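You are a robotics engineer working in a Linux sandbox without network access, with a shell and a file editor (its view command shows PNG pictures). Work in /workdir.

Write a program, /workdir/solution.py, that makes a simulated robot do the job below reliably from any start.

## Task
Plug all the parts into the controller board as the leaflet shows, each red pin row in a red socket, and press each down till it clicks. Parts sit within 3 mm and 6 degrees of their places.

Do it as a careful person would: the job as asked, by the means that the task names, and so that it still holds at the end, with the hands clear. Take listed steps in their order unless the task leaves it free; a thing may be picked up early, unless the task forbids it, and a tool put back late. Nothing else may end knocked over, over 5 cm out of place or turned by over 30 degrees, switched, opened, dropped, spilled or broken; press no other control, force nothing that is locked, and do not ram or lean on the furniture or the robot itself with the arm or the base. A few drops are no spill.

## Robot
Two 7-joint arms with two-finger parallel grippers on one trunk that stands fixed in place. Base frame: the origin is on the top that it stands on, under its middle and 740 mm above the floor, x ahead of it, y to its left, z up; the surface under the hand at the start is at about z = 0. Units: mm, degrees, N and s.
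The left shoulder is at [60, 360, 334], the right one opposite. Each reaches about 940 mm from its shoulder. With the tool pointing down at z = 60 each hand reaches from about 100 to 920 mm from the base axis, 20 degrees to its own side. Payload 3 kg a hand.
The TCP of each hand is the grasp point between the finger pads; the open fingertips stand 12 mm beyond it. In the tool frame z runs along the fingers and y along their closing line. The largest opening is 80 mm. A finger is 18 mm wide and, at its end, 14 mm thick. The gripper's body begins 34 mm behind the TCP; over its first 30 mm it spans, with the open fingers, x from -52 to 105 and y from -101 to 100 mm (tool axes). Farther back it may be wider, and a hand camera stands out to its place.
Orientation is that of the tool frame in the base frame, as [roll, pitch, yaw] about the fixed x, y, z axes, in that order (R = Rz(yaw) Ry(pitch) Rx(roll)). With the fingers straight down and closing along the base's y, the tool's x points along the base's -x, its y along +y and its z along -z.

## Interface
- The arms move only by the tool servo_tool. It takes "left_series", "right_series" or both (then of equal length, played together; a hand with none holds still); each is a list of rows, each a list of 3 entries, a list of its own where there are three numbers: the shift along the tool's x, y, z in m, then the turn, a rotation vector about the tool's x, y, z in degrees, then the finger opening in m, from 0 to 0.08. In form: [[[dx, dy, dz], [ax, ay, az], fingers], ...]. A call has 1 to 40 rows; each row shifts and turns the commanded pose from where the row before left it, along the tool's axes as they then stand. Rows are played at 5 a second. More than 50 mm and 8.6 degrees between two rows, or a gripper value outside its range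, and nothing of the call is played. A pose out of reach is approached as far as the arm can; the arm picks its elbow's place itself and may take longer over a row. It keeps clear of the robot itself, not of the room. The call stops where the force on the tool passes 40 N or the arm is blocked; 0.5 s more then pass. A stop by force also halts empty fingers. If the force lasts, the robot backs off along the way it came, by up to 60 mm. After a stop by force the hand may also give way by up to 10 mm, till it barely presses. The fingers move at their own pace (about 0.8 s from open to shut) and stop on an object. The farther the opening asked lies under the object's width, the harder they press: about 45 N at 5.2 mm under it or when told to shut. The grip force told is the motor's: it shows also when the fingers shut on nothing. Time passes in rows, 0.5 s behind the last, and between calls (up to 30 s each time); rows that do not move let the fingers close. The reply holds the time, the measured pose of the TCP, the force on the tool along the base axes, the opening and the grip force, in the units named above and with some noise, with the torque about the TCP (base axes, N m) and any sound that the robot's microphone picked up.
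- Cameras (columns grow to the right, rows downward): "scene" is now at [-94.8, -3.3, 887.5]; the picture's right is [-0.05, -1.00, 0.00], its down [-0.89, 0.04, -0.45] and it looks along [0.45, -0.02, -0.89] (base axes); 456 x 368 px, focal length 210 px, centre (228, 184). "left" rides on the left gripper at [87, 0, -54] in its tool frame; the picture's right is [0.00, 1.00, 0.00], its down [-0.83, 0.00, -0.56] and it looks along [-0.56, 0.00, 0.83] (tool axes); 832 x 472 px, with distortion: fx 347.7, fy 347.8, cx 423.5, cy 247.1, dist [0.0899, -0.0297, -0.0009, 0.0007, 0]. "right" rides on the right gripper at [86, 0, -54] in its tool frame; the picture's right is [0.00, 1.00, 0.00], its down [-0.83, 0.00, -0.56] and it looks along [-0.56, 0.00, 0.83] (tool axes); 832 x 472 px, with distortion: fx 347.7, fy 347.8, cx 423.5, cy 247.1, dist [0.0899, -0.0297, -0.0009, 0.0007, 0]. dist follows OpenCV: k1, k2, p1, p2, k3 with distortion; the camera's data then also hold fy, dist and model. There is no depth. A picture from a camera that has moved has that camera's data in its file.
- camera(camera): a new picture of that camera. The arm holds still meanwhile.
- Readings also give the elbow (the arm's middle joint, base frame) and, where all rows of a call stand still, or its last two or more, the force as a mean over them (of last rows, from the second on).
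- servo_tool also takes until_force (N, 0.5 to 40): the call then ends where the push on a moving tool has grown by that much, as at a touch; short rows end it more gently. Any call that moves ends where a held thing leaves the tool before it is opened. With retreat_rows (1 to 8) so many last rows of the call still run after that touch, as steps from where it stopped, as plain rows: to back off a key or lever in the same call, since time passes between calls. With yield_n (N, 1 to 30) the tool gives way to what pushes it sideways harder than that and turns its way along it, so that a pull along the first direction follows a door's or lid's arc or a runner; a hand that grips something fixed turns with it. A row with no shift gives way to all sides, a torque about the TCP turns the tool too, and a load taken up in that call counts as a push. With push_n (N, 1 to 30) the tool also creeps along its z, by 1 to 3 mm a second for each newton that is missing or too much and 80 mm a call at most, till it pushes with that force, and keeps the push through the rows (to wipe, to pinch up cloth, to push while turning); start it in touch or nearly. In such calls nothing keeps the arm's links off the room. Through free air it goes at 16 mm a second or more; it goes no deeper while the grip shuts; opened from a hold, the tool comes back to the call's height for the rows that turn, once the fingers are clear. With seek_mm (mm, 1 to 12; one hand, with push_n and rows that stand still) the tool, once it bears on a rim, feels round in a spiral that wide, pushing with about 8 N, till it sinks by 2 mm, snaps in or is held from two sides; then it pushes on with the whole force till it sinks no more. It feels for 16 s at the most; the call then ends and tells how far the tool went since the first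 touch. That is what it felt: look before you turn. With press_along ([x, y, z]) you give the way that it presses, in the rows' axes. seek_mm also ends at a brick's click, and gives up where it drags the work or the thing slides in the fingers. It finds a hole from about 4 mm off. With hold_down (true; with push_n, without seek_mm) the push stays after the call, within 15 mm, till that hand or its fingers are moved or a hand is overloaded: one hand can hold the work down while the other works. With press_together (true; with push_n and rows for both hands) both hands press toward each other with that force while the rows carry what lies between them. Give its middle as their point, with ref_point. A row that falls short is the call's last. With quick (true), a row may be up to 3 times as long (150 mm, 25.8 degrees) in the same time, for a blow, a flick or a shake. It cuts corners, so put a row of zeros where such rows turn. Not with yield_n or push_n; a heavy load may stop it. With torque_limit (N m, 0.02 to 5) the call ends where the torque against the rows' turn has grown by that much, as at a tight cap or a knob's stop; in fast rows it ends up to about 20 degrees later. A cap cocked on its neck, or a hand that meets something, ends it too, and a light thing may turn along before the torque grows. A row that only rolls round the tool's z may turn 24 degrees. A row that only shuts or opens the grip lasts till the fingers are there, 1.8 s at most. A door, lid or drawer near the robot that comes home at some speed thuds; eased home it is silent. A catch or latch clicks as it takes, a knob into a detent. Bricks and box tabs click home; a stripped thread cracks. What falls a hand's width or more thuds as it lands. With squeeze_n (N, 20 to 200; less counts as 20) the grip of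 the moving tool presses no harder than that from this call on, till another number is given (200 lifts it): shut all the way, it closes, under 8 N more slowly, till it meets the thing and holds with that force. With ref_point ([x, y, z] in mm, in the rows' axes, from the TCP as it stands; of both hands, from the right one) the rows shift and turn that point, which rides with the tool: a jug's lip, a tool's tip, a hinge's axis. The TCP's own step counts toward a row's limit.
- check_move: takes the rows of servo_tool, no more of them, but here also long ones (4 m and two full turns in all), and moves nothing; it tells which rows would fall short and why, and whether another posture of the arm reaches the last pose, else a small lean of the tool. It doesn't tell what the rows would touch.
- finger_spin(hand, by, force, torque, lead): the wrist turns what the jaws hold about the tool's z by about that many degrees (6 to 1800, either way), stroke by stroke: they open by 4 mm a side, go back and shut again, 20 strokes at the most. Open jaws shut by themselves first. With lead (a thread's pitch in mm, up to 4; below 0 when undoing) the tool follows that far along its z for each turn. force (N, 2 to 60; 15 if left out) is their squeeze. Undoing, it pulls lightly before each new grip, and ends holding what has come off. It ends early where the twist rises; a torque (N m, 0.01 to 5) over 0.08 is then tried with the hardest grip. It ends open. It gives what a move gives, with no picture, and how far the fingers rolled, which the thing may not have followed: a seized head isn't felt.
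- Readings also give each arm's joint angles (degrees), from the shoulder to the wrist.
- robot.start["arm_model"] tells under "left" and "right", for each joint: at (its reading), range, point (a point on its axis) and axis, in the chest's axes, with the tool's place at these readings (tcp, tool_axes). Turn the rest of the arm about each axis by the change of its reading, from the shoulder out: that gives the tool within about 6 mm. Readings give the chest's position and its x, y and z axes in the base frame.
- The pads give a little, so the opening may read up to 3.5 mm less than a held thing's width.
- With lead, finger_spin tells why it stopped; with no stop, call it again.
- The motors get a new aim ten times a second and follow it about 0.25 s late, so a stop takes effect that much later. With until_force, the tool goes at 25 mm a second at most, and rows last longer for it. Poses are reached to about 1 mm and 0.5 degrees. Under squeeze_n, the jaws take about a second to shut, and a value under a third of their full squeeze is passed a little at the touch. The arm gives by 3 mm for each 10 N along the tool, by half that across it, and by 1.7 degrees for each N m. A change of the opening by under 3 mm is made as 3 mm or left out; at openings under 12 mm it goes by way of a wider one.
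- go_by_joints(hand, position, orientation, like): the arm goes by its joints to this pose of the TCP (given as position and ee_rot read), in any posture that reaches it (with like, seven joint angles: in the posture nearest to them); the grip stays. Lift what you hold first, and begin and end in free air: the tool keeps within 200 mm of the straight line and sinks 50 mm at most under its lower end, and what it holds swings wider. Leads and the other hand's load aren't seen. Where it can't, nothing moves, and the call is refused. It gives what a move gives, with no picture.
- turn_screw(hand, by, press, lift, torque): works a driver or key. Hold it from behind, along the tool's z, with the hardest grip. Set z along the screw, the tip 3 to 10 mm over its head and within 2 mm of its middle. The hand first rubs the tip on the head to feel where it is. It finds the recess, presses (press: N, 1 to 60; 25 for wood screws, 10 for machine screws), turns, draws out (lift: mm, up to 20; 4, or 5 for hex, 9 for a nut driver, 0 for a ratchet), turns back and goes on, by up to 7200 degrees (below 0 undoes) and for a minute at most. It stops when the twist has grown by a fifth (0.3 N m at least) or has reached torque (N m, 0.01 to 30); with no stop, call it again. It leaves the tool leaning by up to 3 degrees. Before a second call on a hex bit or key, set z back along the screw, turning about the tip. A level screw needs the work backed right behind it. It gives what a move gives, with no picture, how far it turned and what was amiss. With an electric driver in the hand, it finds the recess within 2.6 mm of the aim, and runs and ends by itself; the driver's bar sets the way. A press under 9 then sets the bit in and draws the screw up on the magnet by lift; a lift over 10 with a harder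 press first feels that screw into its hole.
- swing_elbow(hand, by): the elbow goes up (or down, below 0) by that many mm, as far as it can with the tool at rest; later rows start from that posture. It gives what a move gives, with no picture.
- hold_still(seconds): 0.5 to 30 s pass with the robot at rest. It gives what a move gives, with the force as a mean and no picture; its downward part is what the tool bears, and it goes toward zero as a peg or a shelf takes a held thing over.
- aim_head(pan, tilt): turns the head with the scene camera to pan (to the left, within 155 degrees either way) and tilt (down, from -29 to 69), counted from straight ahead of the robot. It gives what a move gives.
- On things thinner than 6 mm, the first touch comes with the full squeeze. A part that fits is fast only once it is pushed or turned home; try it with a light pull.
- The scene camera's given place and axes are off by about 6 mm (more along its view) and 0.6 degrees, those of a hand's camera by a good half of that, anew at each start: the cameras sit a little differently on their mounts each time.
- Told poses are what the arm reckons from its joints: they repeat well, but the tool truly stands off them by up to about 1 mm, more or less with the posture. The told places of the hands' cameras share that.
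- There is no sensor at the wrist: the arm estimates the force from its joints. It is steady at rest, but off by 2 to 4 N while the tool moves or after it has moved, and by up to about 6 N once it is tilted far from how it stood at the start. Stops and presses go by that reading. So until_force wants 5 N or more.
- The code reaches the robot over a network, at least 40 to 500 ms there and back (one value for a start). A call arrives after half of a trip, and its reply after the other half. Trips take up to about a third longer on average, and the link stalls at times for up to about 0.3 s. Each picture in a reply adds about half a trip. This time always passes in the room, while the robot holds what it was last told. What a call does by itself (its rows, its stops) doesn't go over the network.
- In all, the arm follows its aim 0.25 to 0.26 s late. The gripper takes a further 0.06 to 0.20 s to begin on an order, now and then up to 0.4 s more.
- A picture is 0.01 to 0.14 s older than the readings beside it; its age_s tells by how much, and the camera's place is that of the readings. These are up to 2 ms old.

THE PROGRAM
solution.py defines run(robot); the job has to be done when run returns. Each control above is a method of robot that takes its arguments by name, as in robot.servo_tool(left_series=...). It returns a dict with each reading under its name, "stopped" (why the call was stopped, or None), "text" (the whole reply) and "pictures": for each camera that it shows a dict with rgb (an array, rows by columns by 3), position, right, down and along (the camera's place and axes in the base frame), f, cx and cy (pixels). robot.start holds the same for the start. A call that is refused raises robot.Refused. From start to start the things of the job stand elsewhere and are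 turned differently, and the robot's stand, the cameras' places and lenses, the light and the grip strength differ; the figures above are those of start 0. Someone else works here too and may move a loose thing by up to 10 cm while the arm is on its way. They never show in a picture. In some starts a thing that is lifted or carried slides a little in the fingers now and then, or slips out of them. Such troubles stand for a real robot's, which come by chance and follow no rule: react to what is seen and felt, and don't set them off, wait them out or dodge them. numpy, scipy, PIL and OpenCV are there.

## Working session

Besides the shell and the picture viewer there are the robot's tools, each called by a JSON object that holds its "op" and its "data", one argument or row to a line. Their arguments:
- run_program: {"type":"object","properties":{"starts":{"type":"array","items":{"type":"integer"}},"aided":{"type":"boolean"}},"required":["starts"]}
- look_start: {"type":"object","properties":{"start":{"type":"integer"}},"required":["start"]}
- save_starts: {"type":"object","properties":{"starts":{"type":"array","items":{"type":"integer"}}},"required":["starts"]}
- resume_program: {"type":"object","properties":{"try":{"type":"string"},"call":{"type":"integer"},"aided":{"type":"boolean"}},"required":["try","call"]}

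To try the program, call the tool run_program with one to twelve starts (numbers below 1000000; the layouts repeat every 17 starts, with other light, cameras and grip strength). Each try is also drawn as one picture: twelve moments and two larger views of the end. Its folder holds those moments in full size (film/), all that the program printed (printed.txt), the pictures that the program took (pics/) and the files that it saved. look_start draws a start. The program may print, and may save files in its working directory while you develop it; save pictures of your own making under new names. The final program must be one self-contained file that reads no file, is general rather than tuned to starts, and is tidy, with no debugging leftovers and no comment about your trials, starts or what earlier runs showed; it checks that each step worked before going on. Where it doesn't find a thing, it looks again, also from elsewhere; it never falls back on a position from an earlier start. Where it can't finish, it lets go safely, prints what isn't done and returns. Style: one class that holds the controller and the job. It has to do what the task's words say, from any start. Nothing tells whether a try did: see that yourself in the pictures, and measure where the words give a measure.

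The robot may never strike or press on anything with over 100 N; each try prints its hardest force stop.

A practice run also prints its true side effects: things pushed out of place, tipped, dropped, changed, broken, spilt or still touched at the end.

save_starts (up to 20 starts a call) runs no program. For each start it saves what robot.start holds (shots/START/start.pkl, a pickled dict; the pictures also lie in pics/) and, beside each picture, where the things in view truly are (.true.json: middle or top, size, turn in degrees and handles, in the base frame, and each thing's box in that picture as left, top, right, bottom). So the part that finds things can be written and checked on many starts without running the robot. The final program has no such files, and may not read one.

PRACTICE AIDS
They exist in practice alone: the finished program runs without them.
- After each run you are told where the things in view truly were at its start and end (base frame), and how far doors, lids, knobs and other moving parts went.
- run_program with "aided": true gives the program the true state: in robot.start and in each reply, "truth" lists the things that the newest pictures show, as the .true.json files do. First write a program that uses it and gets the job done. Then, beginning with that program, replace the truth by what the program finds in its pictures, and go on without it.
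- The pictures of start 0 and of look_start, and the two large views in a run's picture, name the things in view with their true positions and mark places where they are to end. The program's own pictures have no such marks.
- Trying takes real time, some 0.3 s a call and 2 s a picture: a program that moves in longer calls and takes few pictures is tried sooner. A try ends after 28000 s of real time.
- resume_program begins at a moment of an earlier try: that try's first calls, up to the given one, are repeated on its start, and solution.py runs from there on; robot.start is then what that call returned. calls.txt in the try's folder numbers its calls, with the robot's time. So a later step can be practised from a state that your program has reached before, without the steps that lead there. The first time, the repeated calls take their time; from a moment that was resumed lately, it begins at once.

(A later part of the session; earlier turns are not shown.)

{"op": "run_program", "data": {
  "starts": [53,54,55,56,57,58,59,60]
}}

```text
start 53: the program ran to its end; ended at 1898 s after 1181 calls; force stops 0; side effects: none; picture: runs/018_start53/film.png
truly, at the start (base frame, mm): card reader middle [473.0, -326.0, 11.0], turned -82.0 degrees; display module middle [247.0, 162.0, 22.0], turned -90.0 degrees; heater relay middle [470.0, -203.0, 19.0], turned 0.0 degrees; controller leaflet middle [619.0, -47.0, 133.0], turned -90.0 degrees; controller board middle [333.0, -60.0, 27.0], turned -90.0 degrees; controller kit board middle [333.0, -60.0, 10.0], turned -90.0 degrees; yellow duster middle [513.0, -532.0, 23.0], its own corners [[556.0, -510.0, 1.0], [474.0, -433.0, 1.0], [529.0, -482.0, 31.0], [515.0, -618.0, 1.0]], 21% lying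 open
truly, at the end (base frame, mm): stepper driver middle [377.0, -86.0, 37.0], turned -90.0 degrees; stepper driver middle [377.0, -16.0, 37.0], turned -89.0 degrees; stepper driver middle [377.0, -51.0, 37.0], turned -90.0 degrees; processor module middle [337.0, 7.0, 34.0], turned -90.0 degrees; card reader middle [338.0, -47.0, 32.0], turned -89.0 degrees; display module middle [294.0, -11.0, 35.0], turned -90.0 degrees; heater relay middle [377.0, -137.0, 42.0], turned -90.0 degrees; red fuse middle [338.0, -83.0, 35.0], turned 90.0 degrees; blue fuse middle [338.0, -111.0, 35.0], turned 90.0 degrees; long terminal plug middle [291.0, -109.0, 35.0], turned -89.0 degrees; short terminal plug middle [291.0, -145.0, 36.0], turned 91.0 degrees; short terminal plug middle [338.0, -145.0, 35.0], turned 91.0 degrees; menu knob middle [291.0, -71.0, 40.0], turned -89.0 degrees
All parts are plugged in.
1898 14 488 [] [1, 1, 2, 2, 2, 1, 2, 2, 2, 1, 1, 1, 1, 1]

start 54: the program ran to its end; ended at 2050 s after 1094 calls; force stops 0; side effects: none; picture: runs/018_start54/film.png
truly, at the start (base frame, mm): stepper driver middle [435.0, 264.0, 7.0], turned 96.0 degrees; stepper driver middle [411.0, 140.0, 24.0], turned -90.0 degrees; processor module middle [303.0, 168.0, 20.0], turned -90.0 degrees; display module middle [247.0, 162.0, 22.0], turned -90.0 degrees; heater relay middle [443.0, -197.0, 23.0], turned -41.0 degrees; long terminal plug middle [299.0, -253.0, 22.0], turned -90.0 degrees; controller leaflet middle [617.0, -64.0, 133.0], turned -93.0 degrees; yellow duster middle [513.0, -532.0, 23.0], its own corners [[556.0, -510.0, 1.0], [473.0, -433.0, 1.0], [529.0, -482.0, 31.0], [515.0, -618.0, 1.0]], 21% lying open; controller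 board middle [333.0, -60.0, 27.0], turned -90.0 degrees; controller kit board middle [333.0, -60.0, 10.0], turned -90.0 degrees
truly, at the end (base frame, mm): stepper driver middle [377.0, -51.0, 37.0], turned -90.0 degrees; stepper driver middle [377.0, -86.0, 37.0], turned -90.0 degrees; stepper driver middle [377.0, -16.0, 37.0], turned -90.0 degrees; processor module middle [338.0, 7.0, 33.0], turned -90.0 degrees; card reader middle [337.0, -47.0, 32.0], turned -90.0 degrees; display module middle [294.0, -11.0, 34.0], turned -90.0 degrees; heater relay middle [377.0, -137.0, 41.0], turned -90.0 degrees; blue fuse middle [338.0, -111.0, 35.0], turned -90.0 degrees; long terminal plug middle [299.0, -253.0, 22.0], turned -90.0 degrees; controller board middle [333.0, -61.0, 27.0], turned -90.0 degrees; controller kit board middle [333.0, -60.0, 10.0], turned -90.0 degrees; controller leaflet middle [617.0, -64.0, 133.0], turned -93.0 degrees
~^^^^^^
  File "solution.py", line 2182, in fit
    if s.reading['time']>LIMIT: raise TimeoutError('dev limit')
                                ^^^^^^^^^^^^^^^^^^^^^^^^^^^^^^^
TimeoutError: dev limit

2050 9 615 [8, 9, 10, 11, 12, 13] [1, 1, 2, 2, 3, 1, 3, 3, 1]

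start 55: the program ran to its end; ended at 2024 s after 1049 calls; force stops 1, the hardest at 40 N; side effects: none; picture: runs/018_start55/film.png
truly, at the start (base frame, mm): stepper driver middle [460.0, 462.0, 9.0], turned 89.0 degrees; stepper driver middle [449.0, 295.0, 17.0], turned 89.0 degrees; stepper driver middle [467.0, 403.0, 11.0], turned 0.0 degrees; stepper driver middle [511.0, 153.0, 7.0], turned 13.0 degrees; processor module middle [303.0, 368.0, 20.0], turned -90.0 degrees; display module middle [247.0, 362.0, 22.0], turned -90.0 degrees; heater relay middle [415.0, -50.0, 28.0], turned -90.0 degrees; controller leaflet middle [622.0, 160.0, 133.0], turned -89.0 degrees; controller board middle [333.0, 140.0, 27.0], turned -90.0 degrees; controller kit board middle [333.0, 140.0, 10.0], turned -90.0 degrees
truly, at the end (base frame, mm): stepper driver middle [377.0, 150.0, 37.0], turned -90.0 degrees; stepper driver middle [377.0, 185.0, 37.0], turned -90.0 degrees; stepper driver middle [376.0, 115.0, 37.0], turned -90.0 degrees; card reader middle [338.0, 154.0, 32.0], turned -90.0 degrees; display module middle [294.0, 191.0, 34.0], turned -90.0 degrees; heater relay middle [376.0, 64.0, 41.0], turned -91.0 degrees; red fuse middle [355.0, -38.0, 22.0], turned -90.0 degrees; blue fuse middle [338.0, 91.0, 35.0], turned -90.0 degrees; long terminal plug middle [299.0, -52.0, 22.0], turned -90.0 degrees; menu knob middle [245.0, -52.0, 27.0], turned -90.0 degrees; controller board middle [332.0, 140.0, 27.0], turned -90.0 degrees; controller kit board middle [333.0, 140.0, 10.0], turned -90.0 degrees; controller leaflet middle [622.0, 161.0, 133.0], turned -89.0 degrees
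~^^^^^^
  File "solution.py", line 2182, in fit
    if s.reading['time']>LIMIT: raise TimeoutError('dev limit')
                                ^^^^^^^^^^^^^^^^^^^^^^^^^^^^^^^
TimeoutError: dev limit

2024 9 507 [8, 9, 10, 11, 12, 13] [1, 1, 2, 2, 3, 1, 4, 2, 1]

start 56: the program ran to its end; ended at 2341 s after 1211 calls; force stops 1, the hardest at 40 N; side effects: none; picture: runs/018_start56/film.png
truly, at the start (base frame, mm): stepper driver middle [373.0, 365.0, 7.0], turned -120.0 degrees; stepper driver middle [471.0, 39.0, 7.0], turned 3.0 degrees; stepper driver middle [438.0, 378.0, 7.0], turned 30.0 degrees; display module middle [247.0, 262.0, 22.0], turned -90.0 degrees; heater relay middle [487.0, -92.0, 13.0], turned -30.0 degrees; controller leaflet middle [614.0, 36.0, 133.0], turned -89.0 degrees; controller board middle [333.0, 40.0, 27.0], turned -90.0 degrees; controller kit board middle [333.0, 40.0, 10.0], turned -90.0 degrees
truly, at the end (base frame, mm): stepper driver middle [378.0, 121.0, 37.0], turned -90.0 degrees; stepper driver middle [378.0, 16.0, 37.0], turned -90.0 degrees; stepper driver middle [377.0, 86.0, 38.0], turned -90.0 degrees; stepper driver middle [378.0, 51.0, 37.0], turned -90.0 degrees; processor module middle [339.0, 109.0, 34.0], turned -89.0 degrees; card reader middle [339.0, 55.0, 32.0], turned -90.0 degrees; display module middle [295.0, 91.0, 35.0], turned -90.0 degrees; heater relay middle [378.0, -35.0, 48.0], turned 180.0 degrees; red fuse middle [355.0, -138.0, 22.0], turned -90.0 degrees; blue fuse middle [339.0, -9.0, 35.0], turned -89.0 degrees; long terminal plug middle [299.0, -152.0, 22.0], turned -90.0 degrees; short terminal plug middle [325.0, -304.0, 7.0], turned 172.0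 degrees; menu knob middle [245.0, -152.0, 27.0], turned -90.0 degrees; yellow duster middle [513.0, -432.0, 23.0], its own corners [[556.0, -410.0, 1.0], [474.0, -333.0, 1.0], [529.0, -382.0, 31.0], [515.0, -518.0, 1.0]], 21% lying open; controller board middle [334.0, 41.0, 27.0], turned -90.0 degrees; controller kit board middle [333.0, 40.0, 10.0], turned -90.0 degrees
~^^^^^^
  File "solution.py", line 2182, in fit
    if s.reading['time']>LIMIT: raise TimeoutError('dev limit')
                                ^^^^^^^^^^^^^^^^^^^^^^^^^^^^^^^
TimeoutError: dev limit

2340 8 695 [8, 9, 10, 11, 12, 13] [1, 1, 2, 2, 2, 1, 2, 2, 4]

start 57: the program ran to its end; ended at 2019 s after 1261 calls; force stops 0; side effects: none; picture: runs/018_start57/film.png
truly, at the start (base frame, mm): stepper driver middle [354.0, 340.0, 7.0], turned 141.0 degrees; stepper driver middle [468.0, 123.0, 7.0], turned -12.0 degrees; processor module middle [253.0, 218.0, 20.0], turned -90.0 degrees; card reader middle [412.0, -352.0, 6.0], turned 19.0 degrees; display module middle [197.0, 212.0, 22.0], turned -90.0 degrees; heater relay middle [365.0, -200.0, 28.0], turned -90.0 degrees; blue fuse middle [393.0, -28.0, 12.0], turned -138.0 degrees; long terminal plug middle [249.0, -203.0, 22.0], turned -90.0 degrees; controller leaflet middle [581.0, -3.0, 133.0], turned -90.0 degrees; controller board middle [283.0, -10.0, 27.0], turned -90.0 degrees; controller kit board middle [283.0, -10.0, 10.0], turned -90.0 degrees; yellow duster middle [463.0, -482.0, 23.0], its own corners [[506.0, -460.0, 1.0], [423.0, -383.0, 1.0], [479.0, -432.0, 31.0], [465.0, -568.0, 1.0]], 21% lying open
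truly, at the end (base frame, mm): stepper driver middle [328.0, 35.0, 37.0], turned -90.0 degrees; stepper driver middle [327.0, 70.0, 37.0], turned -90.0 degrees; stepper driver middle [328.0, -35.0, 37.0], turned -90.0 degrees; stepper driver middle [328.0, 0.0, 37.0], turned -90.0 degrees; card reader middle [289.0, 4.0, 32.0], turned -90.0 degrees; display module middle [245.0, 40.0, 35.0], turned -90.0 degrees; heater relay middle [328.0, -86.0, 41.0], turned -90.0 degrees; red fuse middle [289.0, -32.0, 36.0], turned -90.0 degrees; blue fuse middle [289.0, -60.0, 35.0], turned -90.0 degrees; long terminal plug middle [242.0, -59.0, 35.0], turned -90.0 degrees; short terminal plug middle [242.0, -94.0, 36.0], turned 90.0 degrees; short terminal plug middle [289.0, -94.0, 35.0], turned 91.0 degrees; controller board middle [284.0, -10.0, 27.0], turned -90.0 degrees; controller kit board middle [283.0, -10.0, 10.0], turned -90.0 degrees; controller leaflet middle [581.0, -3.0, 133.0], turned -90.0 degrees
~^^^^^^
  File "solution.py", line 2182, in fit
    if s.reading['time']>LIMIT: raise TimeoutError('dev limit')
                                ^^^^^^^^^^^^^^^^^^^^^^^^^^^^^^^
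TimeoutError: dev limit

2019 13 504 [13] [2, 2, 3, 2, 2, 1, 2, 2, 2, 1, 1, 1, 1]

start 58: the program ran to its end; ended at 2032 s after 1065 calls; force stops 0; side effects: none; picture: runs/018_start58/film.png
truly, at the start (base frame, mm): stepper driver middle [411.0, 240.0, 24.0], turned -90.0 degrees; stepper driver middle [472.0, 200.0, 10.0], turned -179.0 degrees; display module middle [247.0, 262.0, 22.0], turned -90.0 degrees; red fuse middle [490.0, 69.0, 2.0], turned -141.0 degrees; controller leaflet middle [624.0, 34.0, 133.0], turned -88.0 degrees; yellow duster middle [513.0, -432.0, 23.0], its own corners [[556.0, -410.0, 1.0], [473.0, -333.0, 1.0], [529.0, -382.0, 31.0], [515.0, -518.0, 1.0]], 21% lying open
truly, at the end (base frame, mm): stepper driver middle [377.0, 121.0, 37.0], turned -90.0 degrees; stepper driver middle [377.0, 86.0, 37.0], turned -90.0 degrees; stepper driver middle [377.0, 51.0, 37.0], turned -89.0 degrees; processor module middle [338.0, 109.0, 34.0], turned -90.0 degrees; card reader middle [338.0, 55.0, 32.0], turned -91.0 degrees; display module middle [247.0, 262.0, 21.0], turned -90.0 degrees; heater relay middle [415.0, -150.0, 28.0], turned -90.0 degrees; red fuse middle [490.0, 69.0, 2.0], turned -141.0 degrees; blue fuse middle [482.0, -99.0, 2.0], turned -124.0 degrees; controller board middle [333.0, 41.0, 27.0], turned -90.0 degrees; controller kit board middle [333.0, 40.0, 10.0], turned -90.0 degrees; controller leaflet middle [624.0, 34.0, 133.0], turned -88.0 degrees
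~^^^^^^
  File "solution.py", line 2182, in fit
    if s.reading['time']>LIMIT: raise TimeoutError('dev limit')
                                ^^^^^^^^^^^^^^^^^^^^^^^^^^^^^^^
TimeoutError: dev limit

2032 5 1323 [3, 6, 7, 8, 9, 10, 11, 12, 13] [2, 1, 2, 5, 3, 2]

start 59: the program ran to its end; ended at 2034 s after 1225 calls; force stops 0; side effects: none; picture: runs/018_start59/film.png
truly, at the start (base frame, mm): processor module middle [286.0, 190.0, 21.0], turned 180.0 degrees; display module middle [207.0, 160.0, 16.0], turned 123.0 degrees; heater relay middle [415.0, -200.0, 28.0], turned -90.0 degrees; long terminal plug middle [299.0, -203.0, 22.0], turned -90.0 degrees; controller leaflet middle [614.0, 3.0, 133.0], turned -91.0 degrees; controller board middle [333.0, -10.0, 27.0], turned -90.0 degrees; yellow duster middle [513.0, -482.0, 23.0], its own corners [[556.0, -460.0, 1.0], [473.0, -383.0, 1.0], [529.0, -432.0, 31.0], [515.0, -568.0, 1.0]], 21% lying open; controller kit board middle [333.0, -10.0, 10.0], turned -90.0 degrees
truly, at the end (base frame, mm): stepper driver middle [376.0, -36.0, 37.0], turned -90.0 degrees; stepper driver middle [376.0, 69.0, 36.0], turned -90.0 degrees; stepper driver middle [376.0, 34.0, 37.0], turned -90.0 degrees; stepper driver middle [376.0, -1.0, 37.0], turned -90.0 degrees; processor module middle [337.0, 57.0, 33.0], turned -90.0 degrees; card reader middle [337.0, 3.0, 32.0], turned -90.0 degrees; display module middle [293.0, 39.0, 35.0], turned -90.0 degrees; heater relay middle [376.0, -87.0, 41.0], turned -91.0 degrees; red fuse middle [337.0, -33.0, 35.0], turned 90.0 degrees; blue fuse middle [337.0, -61.0, 36.0], turned 92.0 degrees; long terminal plug middle [298.0, -203.0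, 22.0], turned -90.0 degrees; short terminal plug middle [298.0, -268.0, 22.0], turned -90.0 degrees; short terminal plug middle [337.0, -95.0, 35.0], turned 91.0 degrees; menu knob middle [244.0, -202.0, 27.0], turned -90.0 degrees; controller board middle [332.0, -11.0, 27.0], turned -90.0 degrees; controller kit board middle [333.0, -10.0, 10.0], turned -90.0 degrees
~^^^^^^
  File "solution.py", line 2182, in fit
    if s.reading['time']>LIMIT: raise TimeoutError('dev limit')
                                ^^^^^^^^^^^^^^^^^^^^^^^^^^^^^^^
TimeoutError: dev limit

2034 11 573 [11, 12, 13] [2, 1, 2, 2, 3, 2, 2, 2, 2, 1, 1]

start 60: the program ran to its end; ended at 2038 s after 1198 calls; force stops 0; side effects: none; picture: runs/018_start60/film.png
truly, at the start (base frame, mm): stepper driver middle [388.0, 476.0, 7.0], turned 54.0 degrees; stepper driver middle [439.0, 261.0, 17.0], turned 170.0 degrees; stepper driver middle [353.0, 340.0, 24.0], turned -90.0 degrees; processor module middle [303.0, 368.0, 20.0], turned -90.0 degrees; card reader middle [415.0, -115.0, 19.0], turned 0.0 degrees; display module middle [247.0, 362.0, 22.0], turned -90.0 degrees; heater relay middle [415.0, -50.0, 28.0], turned -90.0 degrees; red fuse middle [429.0, 156.0, 12.0], turned 35.0 degrees; blue fuse middle [480.0, 0.0, 2.0], turned 29.0 degrees; long terminal plug middle [185.0, -24.0, 10.0], turned -109.0 degrees; controller leaflet middle [632.0, 134.0, 133.0], turned -89.0 degrees; controller board middle [333.0, 140.0, 27.0], turned -90.0 degrees; controller kit board middle [333.0, 140.0, 10.0], turned -90.0 degrees; yellow duster middle [513.0, -332.0, 23.0], its own corners [[556.0, -310.0, 1.0], [474.0, -233.0, 1.0], [529.0, -282.0, 31.0], [515.0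, -418.0, 1.0]], 21% lying open
truly, at the end (base frame, mm): stepper driver middle [377.0, 149.0, 37.0], turned -90.0 degrees; stepper driver middle [377.0, 184.0, 37.0], turned -90.0 degrees; stepper driver middle [376.0, 219.0, 38.0], turned -91.0 degrees; stepper driver middle [377.0, 114.0, 37.0], turned -90.0 degrees; processor module middle [338.0, 208.0, 33.0], turned -90.0 degrees; card reader middle [338.0, 153.0, 32.0], turned -90.0 degrees; display module middle [294.0, 189.0, 34.0], turned -90.0 degrees; heater relay middle [377.0, 63.0, 41.0], turned -90.0 degrees; red fuse middle [338.0, 117.0, 35.0], turned 90.0 degrees; blue fuse middle [338.0, 89.0, 35.0], turned -90.0 degrees; long terminal plug middle [185.0, -24.0, 10.0], turned -109.0 degrees; short terminal plug middle [338.0, 55.0, 35.0], turned 89.0 degrees; short terminal plug middle [354.0, -99.0, 26.0], turned -135.0 degrees; menu knob middle [245.0, -52.0, 27.0], turned -90.0 degrees; controller board middle [333.0, 139.0, 27.0], turned -90.0 degrees; controller kit board middle [333.0, 140.0, 10.0], turned -90.0 degrees
~^^^^^^
  File "solution.py", line 2182, in fit
    if s.reading['time']>LIMIT: raise TimeoutError('dev limit')
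                                ^^^^^^^^^^^^^^^^^^^^^^^^^^^^^^^
TimeoutError: dev limit

2038 11 576 [8, 11, 12, 13] [1, 1, 2, 2, 2, 1, 2, 3, 5, 1, 2]
```

```bash
cd /workdir; for S in 53 54 55 56 57 58 59 60; do echo "== $S"; grep -E "DROPTEST|PULLTEST|fit SETBACK|empty_hands SETBACK|review|start_afresh|board\?.*\[.*, (-?[3-9]|-?[1-9][0-9])\.[0-9]\]|force on" runs/018_start$S/dbg.txt | sed 's/  */ /g; s/stepper driver/drv/; s/fit SETBACK/SB/; s/ -> None.*//' | cut -c1-70 | awk '{printf "%s | ", $0} END{print ""}'; done
```

```text
== 53
 56 112.6 ! servo_tool the force on the tool changed by as much as was |  74 136.8 ! servo_tool the force on the tool changed by as much as was |  108 191.7 ! servo_tool the force on the tool changed by as much as wa |  111 196.0 ! servo_tool the force on the tool changed by as much as wa |  114 200.6 ! servo_tool the force on the tool changed by as much as wa |  132 226.8 ! servo_tool the force on the tool changed by as much as wa |  164 266.9 ! servo_tool the force on the tool changed by as much as wa |  167 271.4 ! servo_tool the force on the tool changed by as much as wa |  178 287.4 DROPTEST drv [ 10. -10.] |  182 291.9 SB dev drop |  239 382.1 ! servo_tool the force on the tool changed by as much as wa |  299 468.7 DROPTEST drv [-3. 12.] |  303 473.1 SB dev drop |  363 570.5 ! servo_tool the force on the tool changed by as much as wa |  393 617.3 ! servo_tool the force on the tool changed by as much as wa |  422 662.6 DROPTEST card reader [27. 8.] |  426 667.0 SB dev drop |  484 761.0 ! servo_tool the force on the tool changed by as much as wa |  512 812.9 ! servo_tool the force on the tool changed by as much as wa |  515 817.9 ! servo_tool the force on the tool changed by as much as wa |  519 823.0 ! servo_tool the force on the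 tool changed by as much as wa |  536 847.7 ! servo_tool the force on the tool changed by as much as wa |  565 904.8 ! servo_tool the force on the tool changed by as much as wa |  568 909.5 ! servo_tool the force on the tool changed by as much as wa |  571 913.9 ! servo_tool the force on the tool changed by as much as wa |  586 936.8 DROPTEST display [-11. 12.] |  590 941.1 SB dev drop |  627 998.4 ! servo_tool the force on the tool changed by as much as wa |  711 1143.1 DROPTEST relay [-10. -18.] |  715 1147.4 SB dev drop |  770 1243.0 ! servo_tool the force on the tool changed by as much as w |  851 1400.4 ! servo_tool the force on the tool changed by as much as w |  857 1409.6 PULLTEST |  860 1412.2 board? [-0.1, 0.9, 5.8] sh0.29 |  863 1420.3 SB it sticks fast |  905 1479.5 ! servo_tool the force on the tool changed by as much as w |  967 1587.4 ! servo_tool the force on the tool changed by as much as w | 1032 1687.1 ! servo_tool the force on the tool changed by as much as w | 1072 1740.8 ! servo_tool the force on the tool changed by as much as w | 1119 1808.8 ! servo_tool the force on the tool changed by as much as w | 1158 1860.5 ! servo_tool the force on the tool changed by as much as w | 1176 1880.7 review | 
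== 54
 80 161.8 start_afresh |  97 220.7 ! servo_tool the force on the tool changed by as much as was |  111 241.4 ! servo_tool the force on the tool changed by as much as wa |  163 340.6 start_afresh |  179 398.9 ! servo_tool the force on the tool changed by as much as wa |  193 421.4 ! servo_tool the force on the tool changed by as much as wa |  245 511.4 DROPTEST drv [ 10. -10.] |  249 516.5 SB dev drop |  294 594.9 ! servo_tool the force on the tool changed by as much as wa |  347 686.8 DROPTEST drv [-3. 12.] |  351 692.2 SB dev drop |  374 743.2 ! servo_tool the force on the tool changed by as much as wa |  412 805.1 ! servo_tool the force on the tool changed by as much as wa |  495 959.7 DROPTEST card reader [27. 8.] |  499 965.1 SB dev drop |  549 1066.2 SB it slips out of the fingers |  607 1172.6 ! servo_tool the force on the tool changed by as much as w |  637 1226.5 ! servo_tool the force on the tool changed by as much as w |  640 1231.7 ! servo_tool the force on the tool changed by as much as w |  643 1237.0 ! servo_tool the force on the tool changed by as much as w |  657 1259.7 ! servo_tool the force on the tool changed by as much as w |  690 1317.2 ! servo_tool the force on the tool changed by as much as w |  693 1322.3 ! servo_tool the force on the tool changed by as much as w |  696 1327.8 ! servo_tool the force on the tool changed by as much as w |  712 1358.8 DROPTEST display [-11. 12.] |  716 1364.7 SB dev drop |  744 1418.7 SB it slips out of the fingers |  782 1490.0 ! servo_tool the force on the tool changed by as much as w |  839 1595.6 DROPTEST relay [-10. -18.] |  843 1601.9 SB dev drop |  899 1723.0 ! servo_tool the force on the tool changed by as much as w |  935 1784.0 ! servo_tool the force on the tool changed by as much as w |  965 1830.0 !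 servo_tool the force on the tool changed by as much as w |  984 1852.6 SB it does not click home | 1035 1957.3 ! servo_tool the force on the tool changed by as much as w | 1077 2024.7 ! servo_tool the force on the tool changed by as much as w | 1088 2038.0 PULLTEST | 1091 2040.9 board? [-0.6, -0.5, 5.4] sh0.29 | 1094 2050.0 SB it sticks fast | 
== 55
 94 198.0 ! servo_tool the force on the tool changed by as much as was |  160 310.5 ! servo_tool the force on the tool changed by as much as wa |  217 415.9 DROPTEST drv [ 10. -10.] |  221 421.4 SB dev drop |  276 528.4 ! servo_tool the force on the tool changed by as much as wa |  355 685.9 start_afresh |  404 811.2 ! go_by_joints the force on the tool passed its limit at 40 |  410 826.0 DROPTEST drv [-3. 12.] |  414 831.5 SB dev drop |  471 940.9 ! servo_tool the force on the tool changed by as much as wa |  500 993.2 ! servo_tool the force on the tool changed by as much as wa |  511 1012.3 DROPTEST card reader [27. 8.] |  515 1018.2 SB dev drop |  580 1137.0 ! servo_tool the force on the tool changed by as much as w |  609 1175.6 SB it does not click home |  641 1230.9 ! servo_tool the force on the tool changed by as much as w |  672 1283.2 ! servo_tool the force on the tool changed by as much as w |  675 1288.3 ! servo_tool the force on the tool changed by as much as w |  678 1294.6 ! servo_tool the force on the tool changed by as much as w |  681 1301.0 ! servo_tool the force on the tool changed by as much as w |  695 1324.8 ! servo_tool the force on the tool changed by as much as w |  724 1392.8 ! servo_tool the force on the tool changed by as much as w |  727 1398.1 ! servo_tool the force on the tool changed by as much as w |  730 1403.8 ! servo_tool the force on the tool changed by as much as w |  733 1409.1 ! servo_tool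 the force on the tool changed by as much as w |  738 1418.0 SB it slips out of the fingers |  765 1476.7 ! servo_tool the force on the tool changed by as much as w |  777 1498.4 DROPTEST display [-11. 12.] |  781 1504.1 SB dev drop |  813 1566.1 SB it slips out of the fingers |  863 1657.5 start_afresh |  895 1755.5 ! servo_tool the force on the tool changed by as much as w |  934 1817.4 DROPTEST relay [-10. -18.] |  938 1823.4 SB dev drop |  992 1932.9 ! servo_tool the force on the tool changed by as much as w | 1034 2000.7 ! servo_tool the force on the tool changed by as much as w | 1043 2011.8 PULLTEST | 1046 2014.7 board? [-0.1, 0.1, 5.7] sh0.17 | 1049 2023.6 SB it sticks fast | 
== 56
 89 184.5 ! servo_tool the force on the tool changed by as much as was |  152 292.4 ! servo_tool the force on the tool changed by as much as wa |  209 390.2 DROPTEST drv [ 10. -10.] |  213 395.4 SB dev drop |  271 505.9 ! servo_tool the force on the tool changed by as much as wa |  329 604.7 DROPTEST drv [-3. 12.] |  333 609.8 SB dev drop |  356 657.0 ! servo_tool the force on the tool changed by as much as wa |  394 724.3 ! servo_tool the force on the tool changed by as much as wa |  429 785.3 ! servo_tool the force on the tool changed by as much as wa |  432 790.5 ! servo_tool the force on the tool changed by as much as wa |  435 795.8 ! servo_tool the force on the tool changed by as much as wa |  446 815.0 DROPTEST card reader [27. 8.] |  450 820.4 SB dev drop |  509 925.4 ! servo_tool the force on the tool changed by as much as wa |  534 961.0 ! servo_tool the force on the tool changed by as much as wa |  565 1010.5 ! servo_tool the force on the tool changed by as much as w |  568 1015.9 ! servo_tool the force on the tool changed by as much as w |  571 1020.9 ! servo_tool the force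 on the tool changed by as much as w |  585 1042.9 ! servo_tool the force on the tool changed by as much as w |  620 1119.5 ! servo_tool the force on the tool changed by as much as w |  623 1125.0 ! servo_tool the force on the tool changed by as much as w |  626 1130.1 ! servo_tool the force on the tool changed by as much as w |  629 1135.5 ! servo_tool the force on the tool changed by as much as w |  640 1154.2 DROPTEST display [-11. 12.] |  644 1159.9 SB dev drop |  684 1237.0 ! servo_tool the force on the tool changed by as much as w |  743 1347.2 DROPTEST relay [-10. -18.] |  747 1352.7 SB dev drop |  795 1462.6 ! servo_tool the force on the tool changed by as much as w |  805 1475.2 ! servo_tool the force on the tool passed its limit at 40  |  820 1501.6 ! servo_tool the force on the tool changed by as much as w |  841 1531.0 ! servo_tool the force on the tool changed by as much as w |  898 1626.6 start_afresh |  914 1694.6 ! servo_tool the force on the tool changed by as much as w |  919 1702.5 SB it has to be laid down where the fingers have more room |  923 1712.1 ! servo_tool the force on the tool changed by as much as w |  975 1819.0 ! servo_tool the force on the tool changed by as much as w |  984 1829.8 PULLTEST |  987 1832.7 board? [-0.2, 0.8, 5.4] sh0.34 |  990 1841.5 SB it sticks fast | 1008 1871.0 board? [-0.0, 0.9, 5.2] sh0.42 | 1011 1879.9 SB it sticks fast | 1051 1949.1 start_afresh | 1091 2047.0 start_afresh | 1131 2143.4 start_afresh | 1171 2241.4 start_afresh | 1211 2339.8 start_afresh | 1211 2339.8 SB it is nowhere to be seen | 
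== 57
 84 157.5 SB it slips out of the fingers |  138 236.8 ! servo_tool the force on the tool changed by as much as wa |  199 332.0 ! servo_tool the force on the tool changed by as much as wa |  228 366.1 SB it does not click home |  256 401.4 ! servo_tool the force on the tool changed by as much as wa |  290 449.6 ! servo_tool the force on the tool changed by as much as wa |  293 454.4 ! servo_tool the force on the tool changed by as much as wa |  308 476.6 DROPTEST drv [ 10. -10.] |  312 481.0 SB dev drop |  343 540.9 SB it has to be laid down where the fingers have more room |  347 549.5 ! servo_tool the force on the tool changed by as much as wa |  404 648.3 ! servo_tool the force on the tool changed by as much as wa |  464 740.3 DROPTEST drv [-3. 12.] |  468 744.7 SB dev drop |  525 841.4 ! servo_tool the force on the tool changed by as much as wa |  550 874.5 ! servo_tool the force on the tool changed by as much as wa |  596 944.0 DROPTEST card reader [27. 8.] |  600 948.5 SB dev drop |  659 1039.4 ! servo_tool the force on the tool changed by as much as w |  689 1078.5 ! servo_tool the force on the tool changed by as much as w |  692 1081.8 ! servo_tool the force on the tool changed by as much as w |  695 1086.3 ! servo_tool the force on the tool changed by as much as w |  698 1090.7 ! servo_tool the force on the tool changed by as much as w |  712 1108.8 ! servo_tool the force on the tool changed by as much as w |  745 1158.1 ! servo_tool the force on the tool changed by as much as w |  748 1162.5 ! servo_tool the force on the tool changed by as much as w |  751 1167.2 ! servo_tool the force on the tool changed by as much as w |  754 1172.1 ! servo_tool the force on the tool changed by as much as w |  765 1187.2 DROPTEST display [-11. 12.] |  769 1192.0 SB dev drop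 |  809 1253.8 ! servo_tool the force on the tool changed by as much as w |  844 1320.7 DROPTEST relay [-10. -18.] |  848 1325.1 SB dev drop |  904 1426.7 ! servo_tool the force on the tool changed by as much as w |  934 1501.5 ! servo_tool the force on the tool changed by as much as w |  986 1586.7 ! servo_tool the force on the tool changed by as much as w |  996 1596.3 PULLTEST |  999 1598.7 board? [-0.4, 0.3, 4.8] sh0.35 | 1002 1606.4 SB it sticks fast | 1085 1753.3 ! servo_tool the force on the tool changed by as much as w | 1113 1802.8 ! servo_tool the force on the tool changed by as much as w | 1146 1851.6 ! servo_tool the force on the tool changed by as much as w | 1209 1948.4 ! servo_tool the force on the tool changed by as much as w | 1250 2008.2 ! servo_tool the force on the tool changed by as much as w | 
== 58
 65 132.3 SB it slips out of the fingers |  91 174.4 ! servo_tool the force on the tool changed by as much as was |  105 191.5 ! servo_tool the force on the tool changed by as much as wa |  137 233.1 ! servo_tool the force on the tool changed by as much as wa |  140 237.6 ! servo_tool the force on the tool changed by as much as wa |  143 241.9 ! servo_tool the force on the tool changed by as much as wa |  157 260.2 ! servo_tool the force on the tool changed by as much as wa |  220 367.8 DROPTEST drv [ 10. -10.] |  224 371.9 SB dev drop |  281 458.6 ! servo_tool the force on the tool changed by as much as wa |  304 505.2 SB it has been moved |  338 564.1 SB it slips out of the fingers |  386 638.6 start_afresh |  426 724.6 start_afresh |  466 809.8 start_afresh |  506 896.2 start_afresh |  506 896.2 SB it is nowhere to be seen |  546 983.0 start_afresh |  586 1069.4 start_afresh |  626 1156.1 start_afresh |  666 1242.5 start_afresh |  706 1327.9 start_afresh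 |  706 1327.9 SB it is nowhere to be seen |  746 1413.8 start_afresh |  786 1499.2 start_afresh |  826 1584.4 start_afresh |  866 1670.3 start_afresh |  866 1670.3 SB it is nowhere to be seen |  886 1726.9 SB it slips out of the fingers |  923 1804.8 DROPTEST card reader [-3. 12.] |  927 1809.1 SB dev drop |  948 1846.3 ! servo_tool the force on the tool changed by as much as w |  964 1868.9 ! servo_tool the force on the tool changed by as much as w |  989 1920.4 ! servo_tool the force on the tool changed by as much as w |  992 1923.7 ! servo_tool the force on the tool changed by as much as w |  995 1928.4 ! servo_tool the force on the tool changed by as much as w |  998 1933.1 ! servo_tool the force on the tool changed by as much as w | 1014 1956.5 SB it slips out of the fingers | 1052 2019.7 ! servo_tool the force on the tool changed by as much as w | 
== 59
 80 149.3 start_afresh |  100 214.2 SB it has to be laid down where the fingers have more room |  104 222.3 ! servo_tool the force on the tool changed by as much as wa |  147 284.8 start_afresh |  193 383.4 ! servo_tool the force on the tool changed by as much as wa |  250 475.7 ! servo_tool the force on the tool changed by as much as wa |  310 561.4 DROPTEST drv [ 10. -10.] |  314 566.0 SB dev drop |  342 612.4 ! servo_tool the force on the tool changed by as much as wa |  345 617.0 ! servo_tool the force on the tool changed by as much as wa |  359 634.7 ! servo_tool the force on the tool changed by as much as wa |  385 678.4 ! servo_tool the force on the tool changed by as much as wa |  419 728.3 DROPTEST drv [-3. 12.] |  423 732.5 SB dev drop |  460 800.4 ! servo_tool the force on the tool changed by as much as wa |  491 845.7 ! servo_tool the force on the tool changed by as much as wa |  494 850.4 ! servo_tool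 the force on the tool changed by as much as wa |  497 854.8 ! servo_tool the force on the tool changed by as much as wa |  499 857.7 SB it slips out of the fingers |  524 899.7 ! servo_tool the force on the tool changed by as much as wa |  535 916.0 DROPTEST card reader [27. 8.] |  539 920.5 SB dev drop |  614 1049.8 ! servo_tool the force on the tool changed by as much as w |  684 1159.9 ! servo_tool the force on the tool changed by as much as w |  712 1209.4 ! servo_tool the force on the tool changed by as much as w |  715 1214.2 ! servo_tool the force on the tool changed by as much as w |  718 1218.9 ! servo_tool the force on the tool changed by as much as w |  721 1223.7 ! servo_tool the force on the tool changed by as much as w |  724 1228.6 ! servo_tool the force on the tool changed by as much as w |  727 1233.3 ! servo_tool the force on the tool changed by as much as w |  730 1238.1 ! servo_tool the force on the tool changed by as much as w |  733 1242.4 ! servo_tool the force on the tool changed by as much as w |  736 1246.9 ! servo_tool the force on the tool changed by as much as w |  739 1251.3 ! servo_tool the force on the tool changed by as much as w |  744 1260.0 SB it sticks fast |  759 1280.3 ! servo_tool the force on the tool changed by as much as w |  762 1284.7 ! servo_tool the force on the tool changed by as much as w |  765 1289.5 ! servo_tool the force on the tool changed by as much as w |  768 1294.2 ! servo_tool the force on the tool changed by as much as w |  771 1298.8 ! servo_tool the force on the tool changed by as much as w |  774 1303.1 ! servo_tool the force on the tool changed by as much as w |  788 1322.9 ! servo_tool the force on the tool changed by as much as w |  829 1387.3 DROPTEST display [-11. 12.] |  833 1392.2 SB dev drop |  870 1453.6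 ! servo_tool the force on the tool changed by as much as w |  910 1508.2 DROPTEST relay [-10. -18.] |  914 1512.7 SB dev drop |  968 1603.2 ! servo_tool the force on the tool changed by as much as w | 1051 1741.3 ! servo_tool the force on the tool changed by as much as w | 1060 1766.0 PULLTEST | 1063 1768.4 board? [-0.9, -0.9, 3.8] sh0.18 | 1066 1776.6 SB it sticks fast | 1148 1923.0 ! servo_tool the force on the tool changed by as much as w | 1211 2018.8 ! servo_tool the force on the tool changed by as much as w | 
== 60
 88 171.6 ! servo_tool the force on the tool changed by as much as was |  120 230.8 ! servo_tool the force on the tool changed by as much as wa |  152 278.2 ! servo_tool the force on the tool changed by as much as wa |  210 358.7 DROPTEST drv [ 10. -10.] |  214 362.9 SB dev drop |  251 416.3 ! servo_tool the force on the tool changed by as much as wa |  282 457.6 ! servo_tool the force on the tool changed by as much as wa |  285 462.4 ! servo_tool the force on the tool changed by as much as wa |  296 478.0 DROPTEST drv [-3. 12.] |  300 482.6 SB dev drop |  335 533.1 ! servo_tool the force on the tool changed by as much as wa |  363 571.8 ! servo_tool the force on the tool changed by as much as wa |  366 575.3 ! servo_tool the force on the tool changed by as much as wa |  369 579.4 ! servo_tool the force on the tool changed by as much as wa |  372 583.6 ! servo_tool the force on the tool changed by as much as wa |  383 599.5 DROPTEST card reader [27. 8.] |  387 604.0 SB dev drop |  444 700.5 ! servo_tool the force on the tool changed by as much as wa |  460 721.8 ! servo_tool the force on the tool changed by as much as wa |  493 770.4 ! servo_tool the force on the tool changed by as much as wa |  496 774.8 ! servo_tool the force on the tool changed by as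 much as wa |  499 779.3 ! servo_tool the force on the tool changed by as much as wa |  513 801.4 ! servo_tool the force on the tool changed by as much as wa |  547 851.3 ! servo_tool the force on the tool changed by as much as wa |  550 856.0 ! servo_tool the force on the tool changed by as much as wa |  553 860.6 ! servo_tool the force on the tool changed by as much as wa |  556 865.5 ! servo_tool the force on the tool changed by as much as wa |  568 882.9 DROPTEST display [-11. 12.] |  572 887.8 SB dev drop |  613 952.4 ! servo_tool the force on the tool changed by as much as wa |  647 999.5 DROPTEST relay [-10. -18.] |  651 1003.9 SB dev drop |  699 1092.0 SB the fingers do not get hold of it |  705 1106.8 ! servo_tool the force on the tool changed by as much as w |  756 1195.5 ! servo_tool the force on the tool changed by as much as w |  781 1257.6 SB it has been moved |  810 1308.2 ! servo_tool the force on the tool changed by as much as w |  844 1358.6 ! servo_tool the force on the tool changed by as much as w |  854 1368.2 PULLTEST |  857 1370.6 board? [0.2, 0.3, 5.6] sh0.24 |  860 1378.3 SB it sticks fast |  881 1409.9 board? [0.0, 0.6, 5.4] sh0.44 |  884 1417.9 SB it sticks fast |  927 1487.8 start_afresh |  968 1571.3 start_afresh | 1021 1681.7 SB it is nowhere to be seen | 1035 1722.2 ! servo_tool the force on the tool changed by as much as w | 1037 1725.5 SB the fingers do not get hold of it | 1050 1768.2 ! servo_tool the force on the tool changed by as much as w | 1083 1816.4 ! servo_tool the force on the tool changed by as much as w | 1117 1896.2 SB it has to be laid down where the fingers have more room | 1121 1906.1 ! servo_tool the force on the tool changed by as much as w | 1138 1940.6 ! servo_tool the force on the tool changed by as much as w | 1178 2001.0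 ! servo_tool the force on the tool changed by as much as w | 
```

```bash
cd /workdir
cat lg.sh; cat > sb.sh <<'E'
#!/bin/bash
for d in runs/$1*; do echo -n "== ${d#*start}: "; grep -E "DROPTEST|PULLTEST|  (fit|review|empty_hands) SETBACK| (fit|review|empty_hands) SETBACK|start_afresh|passed its limit|blocked|Error" $d/dbg.txt | awk '{$2="";print}' | sed 's/  */ /g; s/stepper driver/drv/; s/fit SETBACK//; s/ -> None.*//; s/the force on the tool passed.*/HIT/; s/it slips out of the fingers/slip/' | grep -v "dev drop" | cut -c1-40 | awk '{printf "%s | ", $0} END{print ""}'; done
E
chmod +x sb.sh; ./lg.sh 018_start56 747 945
```

```text
#!/bin/bash
# lg.sh RUN a b
awk -v a=$2 -v b=$3 '$1>=a && $1<=b' runs/$1/dbg.txt | sed 's/the force on the tool changed by as much as was asked; the c/F/; s/  */ /g; s/stepper driver/drv/; s/servo_tool/st/' | cut -c1-170
 747 1352.7 plug_in SETBACK dev drop
 747 1352.7 fit SETBACK dev drop
 755 1364.4 take_stock [view view] -> None (12.9)
 755 1364.4 forget relay [366.1, -56.4, 144.7] -> None (13.1)
 755 1364.4 FIT 7 relay
 761 1385.0 inspect relay <[363.0, -106.5, 18.6] z[0.01, 0.19, 0.98] y-2> lead0 True (3)
 761 1385.0 choose_grip relay right [y26/38 a1 tip[1, 0, 13] sk0 c0.5] (3)
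 765 1396.0 measure 1 d [0.7, -0.2, -0.9] 3.1 deg e15.5 sh0.42 m2.4 sp0.3 seen1.19 lead0
 768 1402.5 reach None dz 0.0
 769 1403.9 grasp right w 25.4 23.4 F [3.6, -2.7, -0.6] short [-0.7, 0.3, 1.0]
 774 1410.8 measure 1 d [-1.9, -0.3, -1.3] 1.8 deg e27.0 sh0.37 m1.5 sp0.0 seen1.28 lead0
 784 1437.1 side_view right -> [view] (1.2)
 784 1437.1 measure 2 d [-0.1, -0.2, -0.3] 1.1 deg e29.7 sh0.43 m0.8 sp0.1 seen0.92 lead0
 787 1442.3 measure 1 d [0.7, 0.5, -2.1] 3.0 deg e16.9 sh0.31 m0.9 sp0.1 seen1.26 lead0
 791 1453.7 side_view right -> [view] (0.6)
 791 1453.7 measure 2 d [0.1, -0.5, -0.9] 1.3 deg e17.3 sh0.28 m0.3 sp0.1 seen1.09 lead0
 791 1453.7 board [0.1, 0.1, 0.3] sh0.69
 794 1458.8 board [0.1, -0.1, 0.2] sh0.55
 795 1462.6 ! st F 
 800 1468.8 press 15 from [-0.4, 0.6, 0.5] to [0.3, -0.2, 0.2] F [2.6, -3.5, 0.2]
 805 1475.2 ! st the force on the tool passed its limit at 40 N (the readings 
 806 1476.3 press 35 from [0.3, -0.2, 0.2] to [-0.6, 0.8, -2.3] F [0.0, -2.7, -0.1]
 808 1477.3 measure 1 d [-0.1, 0.9, 0.5] 0.5 deg e4.7 sh0.11 m0.4 sp0.0 seen1.30 lead0
 812 1486.9 side_view right -> [view] (0.6)
 812 1486.9 measure 2 d [-0.0, 0.4, 0.8] 0.3 deg e13.1 sh0.33 m0.2 sp0.1 seen1.13 lead0
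 812 1486.9 board [0.5, 0.1, -0.1] sh0.54
 812 1486.9 push_in True from [0.1, -0.5, 43.7] to [-0.9, 0.2, -1.4] F [-0.4, -2.8, 0.1]
 816 1493.8 measure 1 d [0.6, 1.2, -0.2] 3.4 deg e11.3 sh0.29 m0.8 sp0.0 seen1.19 lead0
 816 1493.8 stands relay [view] -> 1.14 (0.6)
 820 1501.6 ! st F 
 829 1512.8 press 35 from [-0.4, 0.2, 32.5] to [0.4, 0.4, 32.2] F [0.6, -2.8, 4.0]
 831 1515.5 press_home relay -> None (0.2)
 837 1522.5 measure 2 d [0.7, 0.6, -1.1] 0.6 deg e21.6 sh0.40 m0.8 sp0.1 seen1.14 lead0
 837 1522.5 stands relay [view view] -> 0.19 (0.7)
 841 1531.0 ! st F 
 849 1540.7 press 35 from [0.2, 0.1, 32.3] to [-0.7, 0.7, 32.1] F [0.9, -1.5, 1.9]
 851 1543.4 press_home relay -> None (0.2)
 857 1549.8 measure 2 d [1.3, 1.3, -1.1] 0.9 deg e20.7 sh0.41 m0.8 sp0.1 seen1.15 lead0
 857 1549.8 stands relay [view view] -> 0.31 (0.9)
 857 1549.8 FIT 8 blue fuse
 866 1569.8 find_kit [view view] -> True (2.9)
 876 1589.1 calibrate left -> [view view view] (4.6)
 892 1616.3 calibrate right -> [view view view] (4.5)
 898 1626.6 get_bearings -> [view view view view view view] (16.3)
 898 1626.6 take_stock [view view view view view view] -> None (29.8)
 898 1626.6 start_afresh -> None (46.2)
 904 1665.0 inspect blue fuse <[373.8, -97.4, 12.3] z[-0.68, -0.73, 0.05] y-137> lead0 True (2)
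 904 1665.0 choose_grip blue fuse left [y18/41 a88 tip[2, 0, 4] sk40 c6.7] (10)
 911 1687.9 measure 1 d [-0.0, 0.7, 0.0] 0.6 deg e15.0 sh0.64 m2.9 sp0.0 seen1.02 lead0
 914 1694.6 ! st F 
 915 1695.6 reach 0.36 dz -0.1
 916 1697.2 grasp left w 23.1 23.1 F [0.6, -0.5, 2.0] short [0.1, -0.0, -0.4]
 919 1702.5 fit SETBACK it has to be laid down where the fingers have more room
 923 1712.1 ! st F 
 925 1716.0 put_down left -> None (0.7)
 925 1716.0 FIT 8 blue fuse
 933 1727.8 inspect blue fuse <[376.9, -195.5, 21.3] z[-0.61, -0.79, 0.05] y-125> lead0 True (2)
 933 1727.8 choose_grip blue fuse left [y18/27 a74 tip[-1, 0, -4] sk0 c2.4] (18)
 939 1757.6 measure 1 d [0.2, 0.2, 0.1] 0.2 deg e28.7 sh0.71 m2.6 sp0.0 seen0.99 lead0
 943 1765.1 reach 1.12 dz 0.0
 944 1766.7 grasp left w 17.5 23.2 F [1.0, -0.6, 1.6] short [-0.1, 0.3, -0.4]
```

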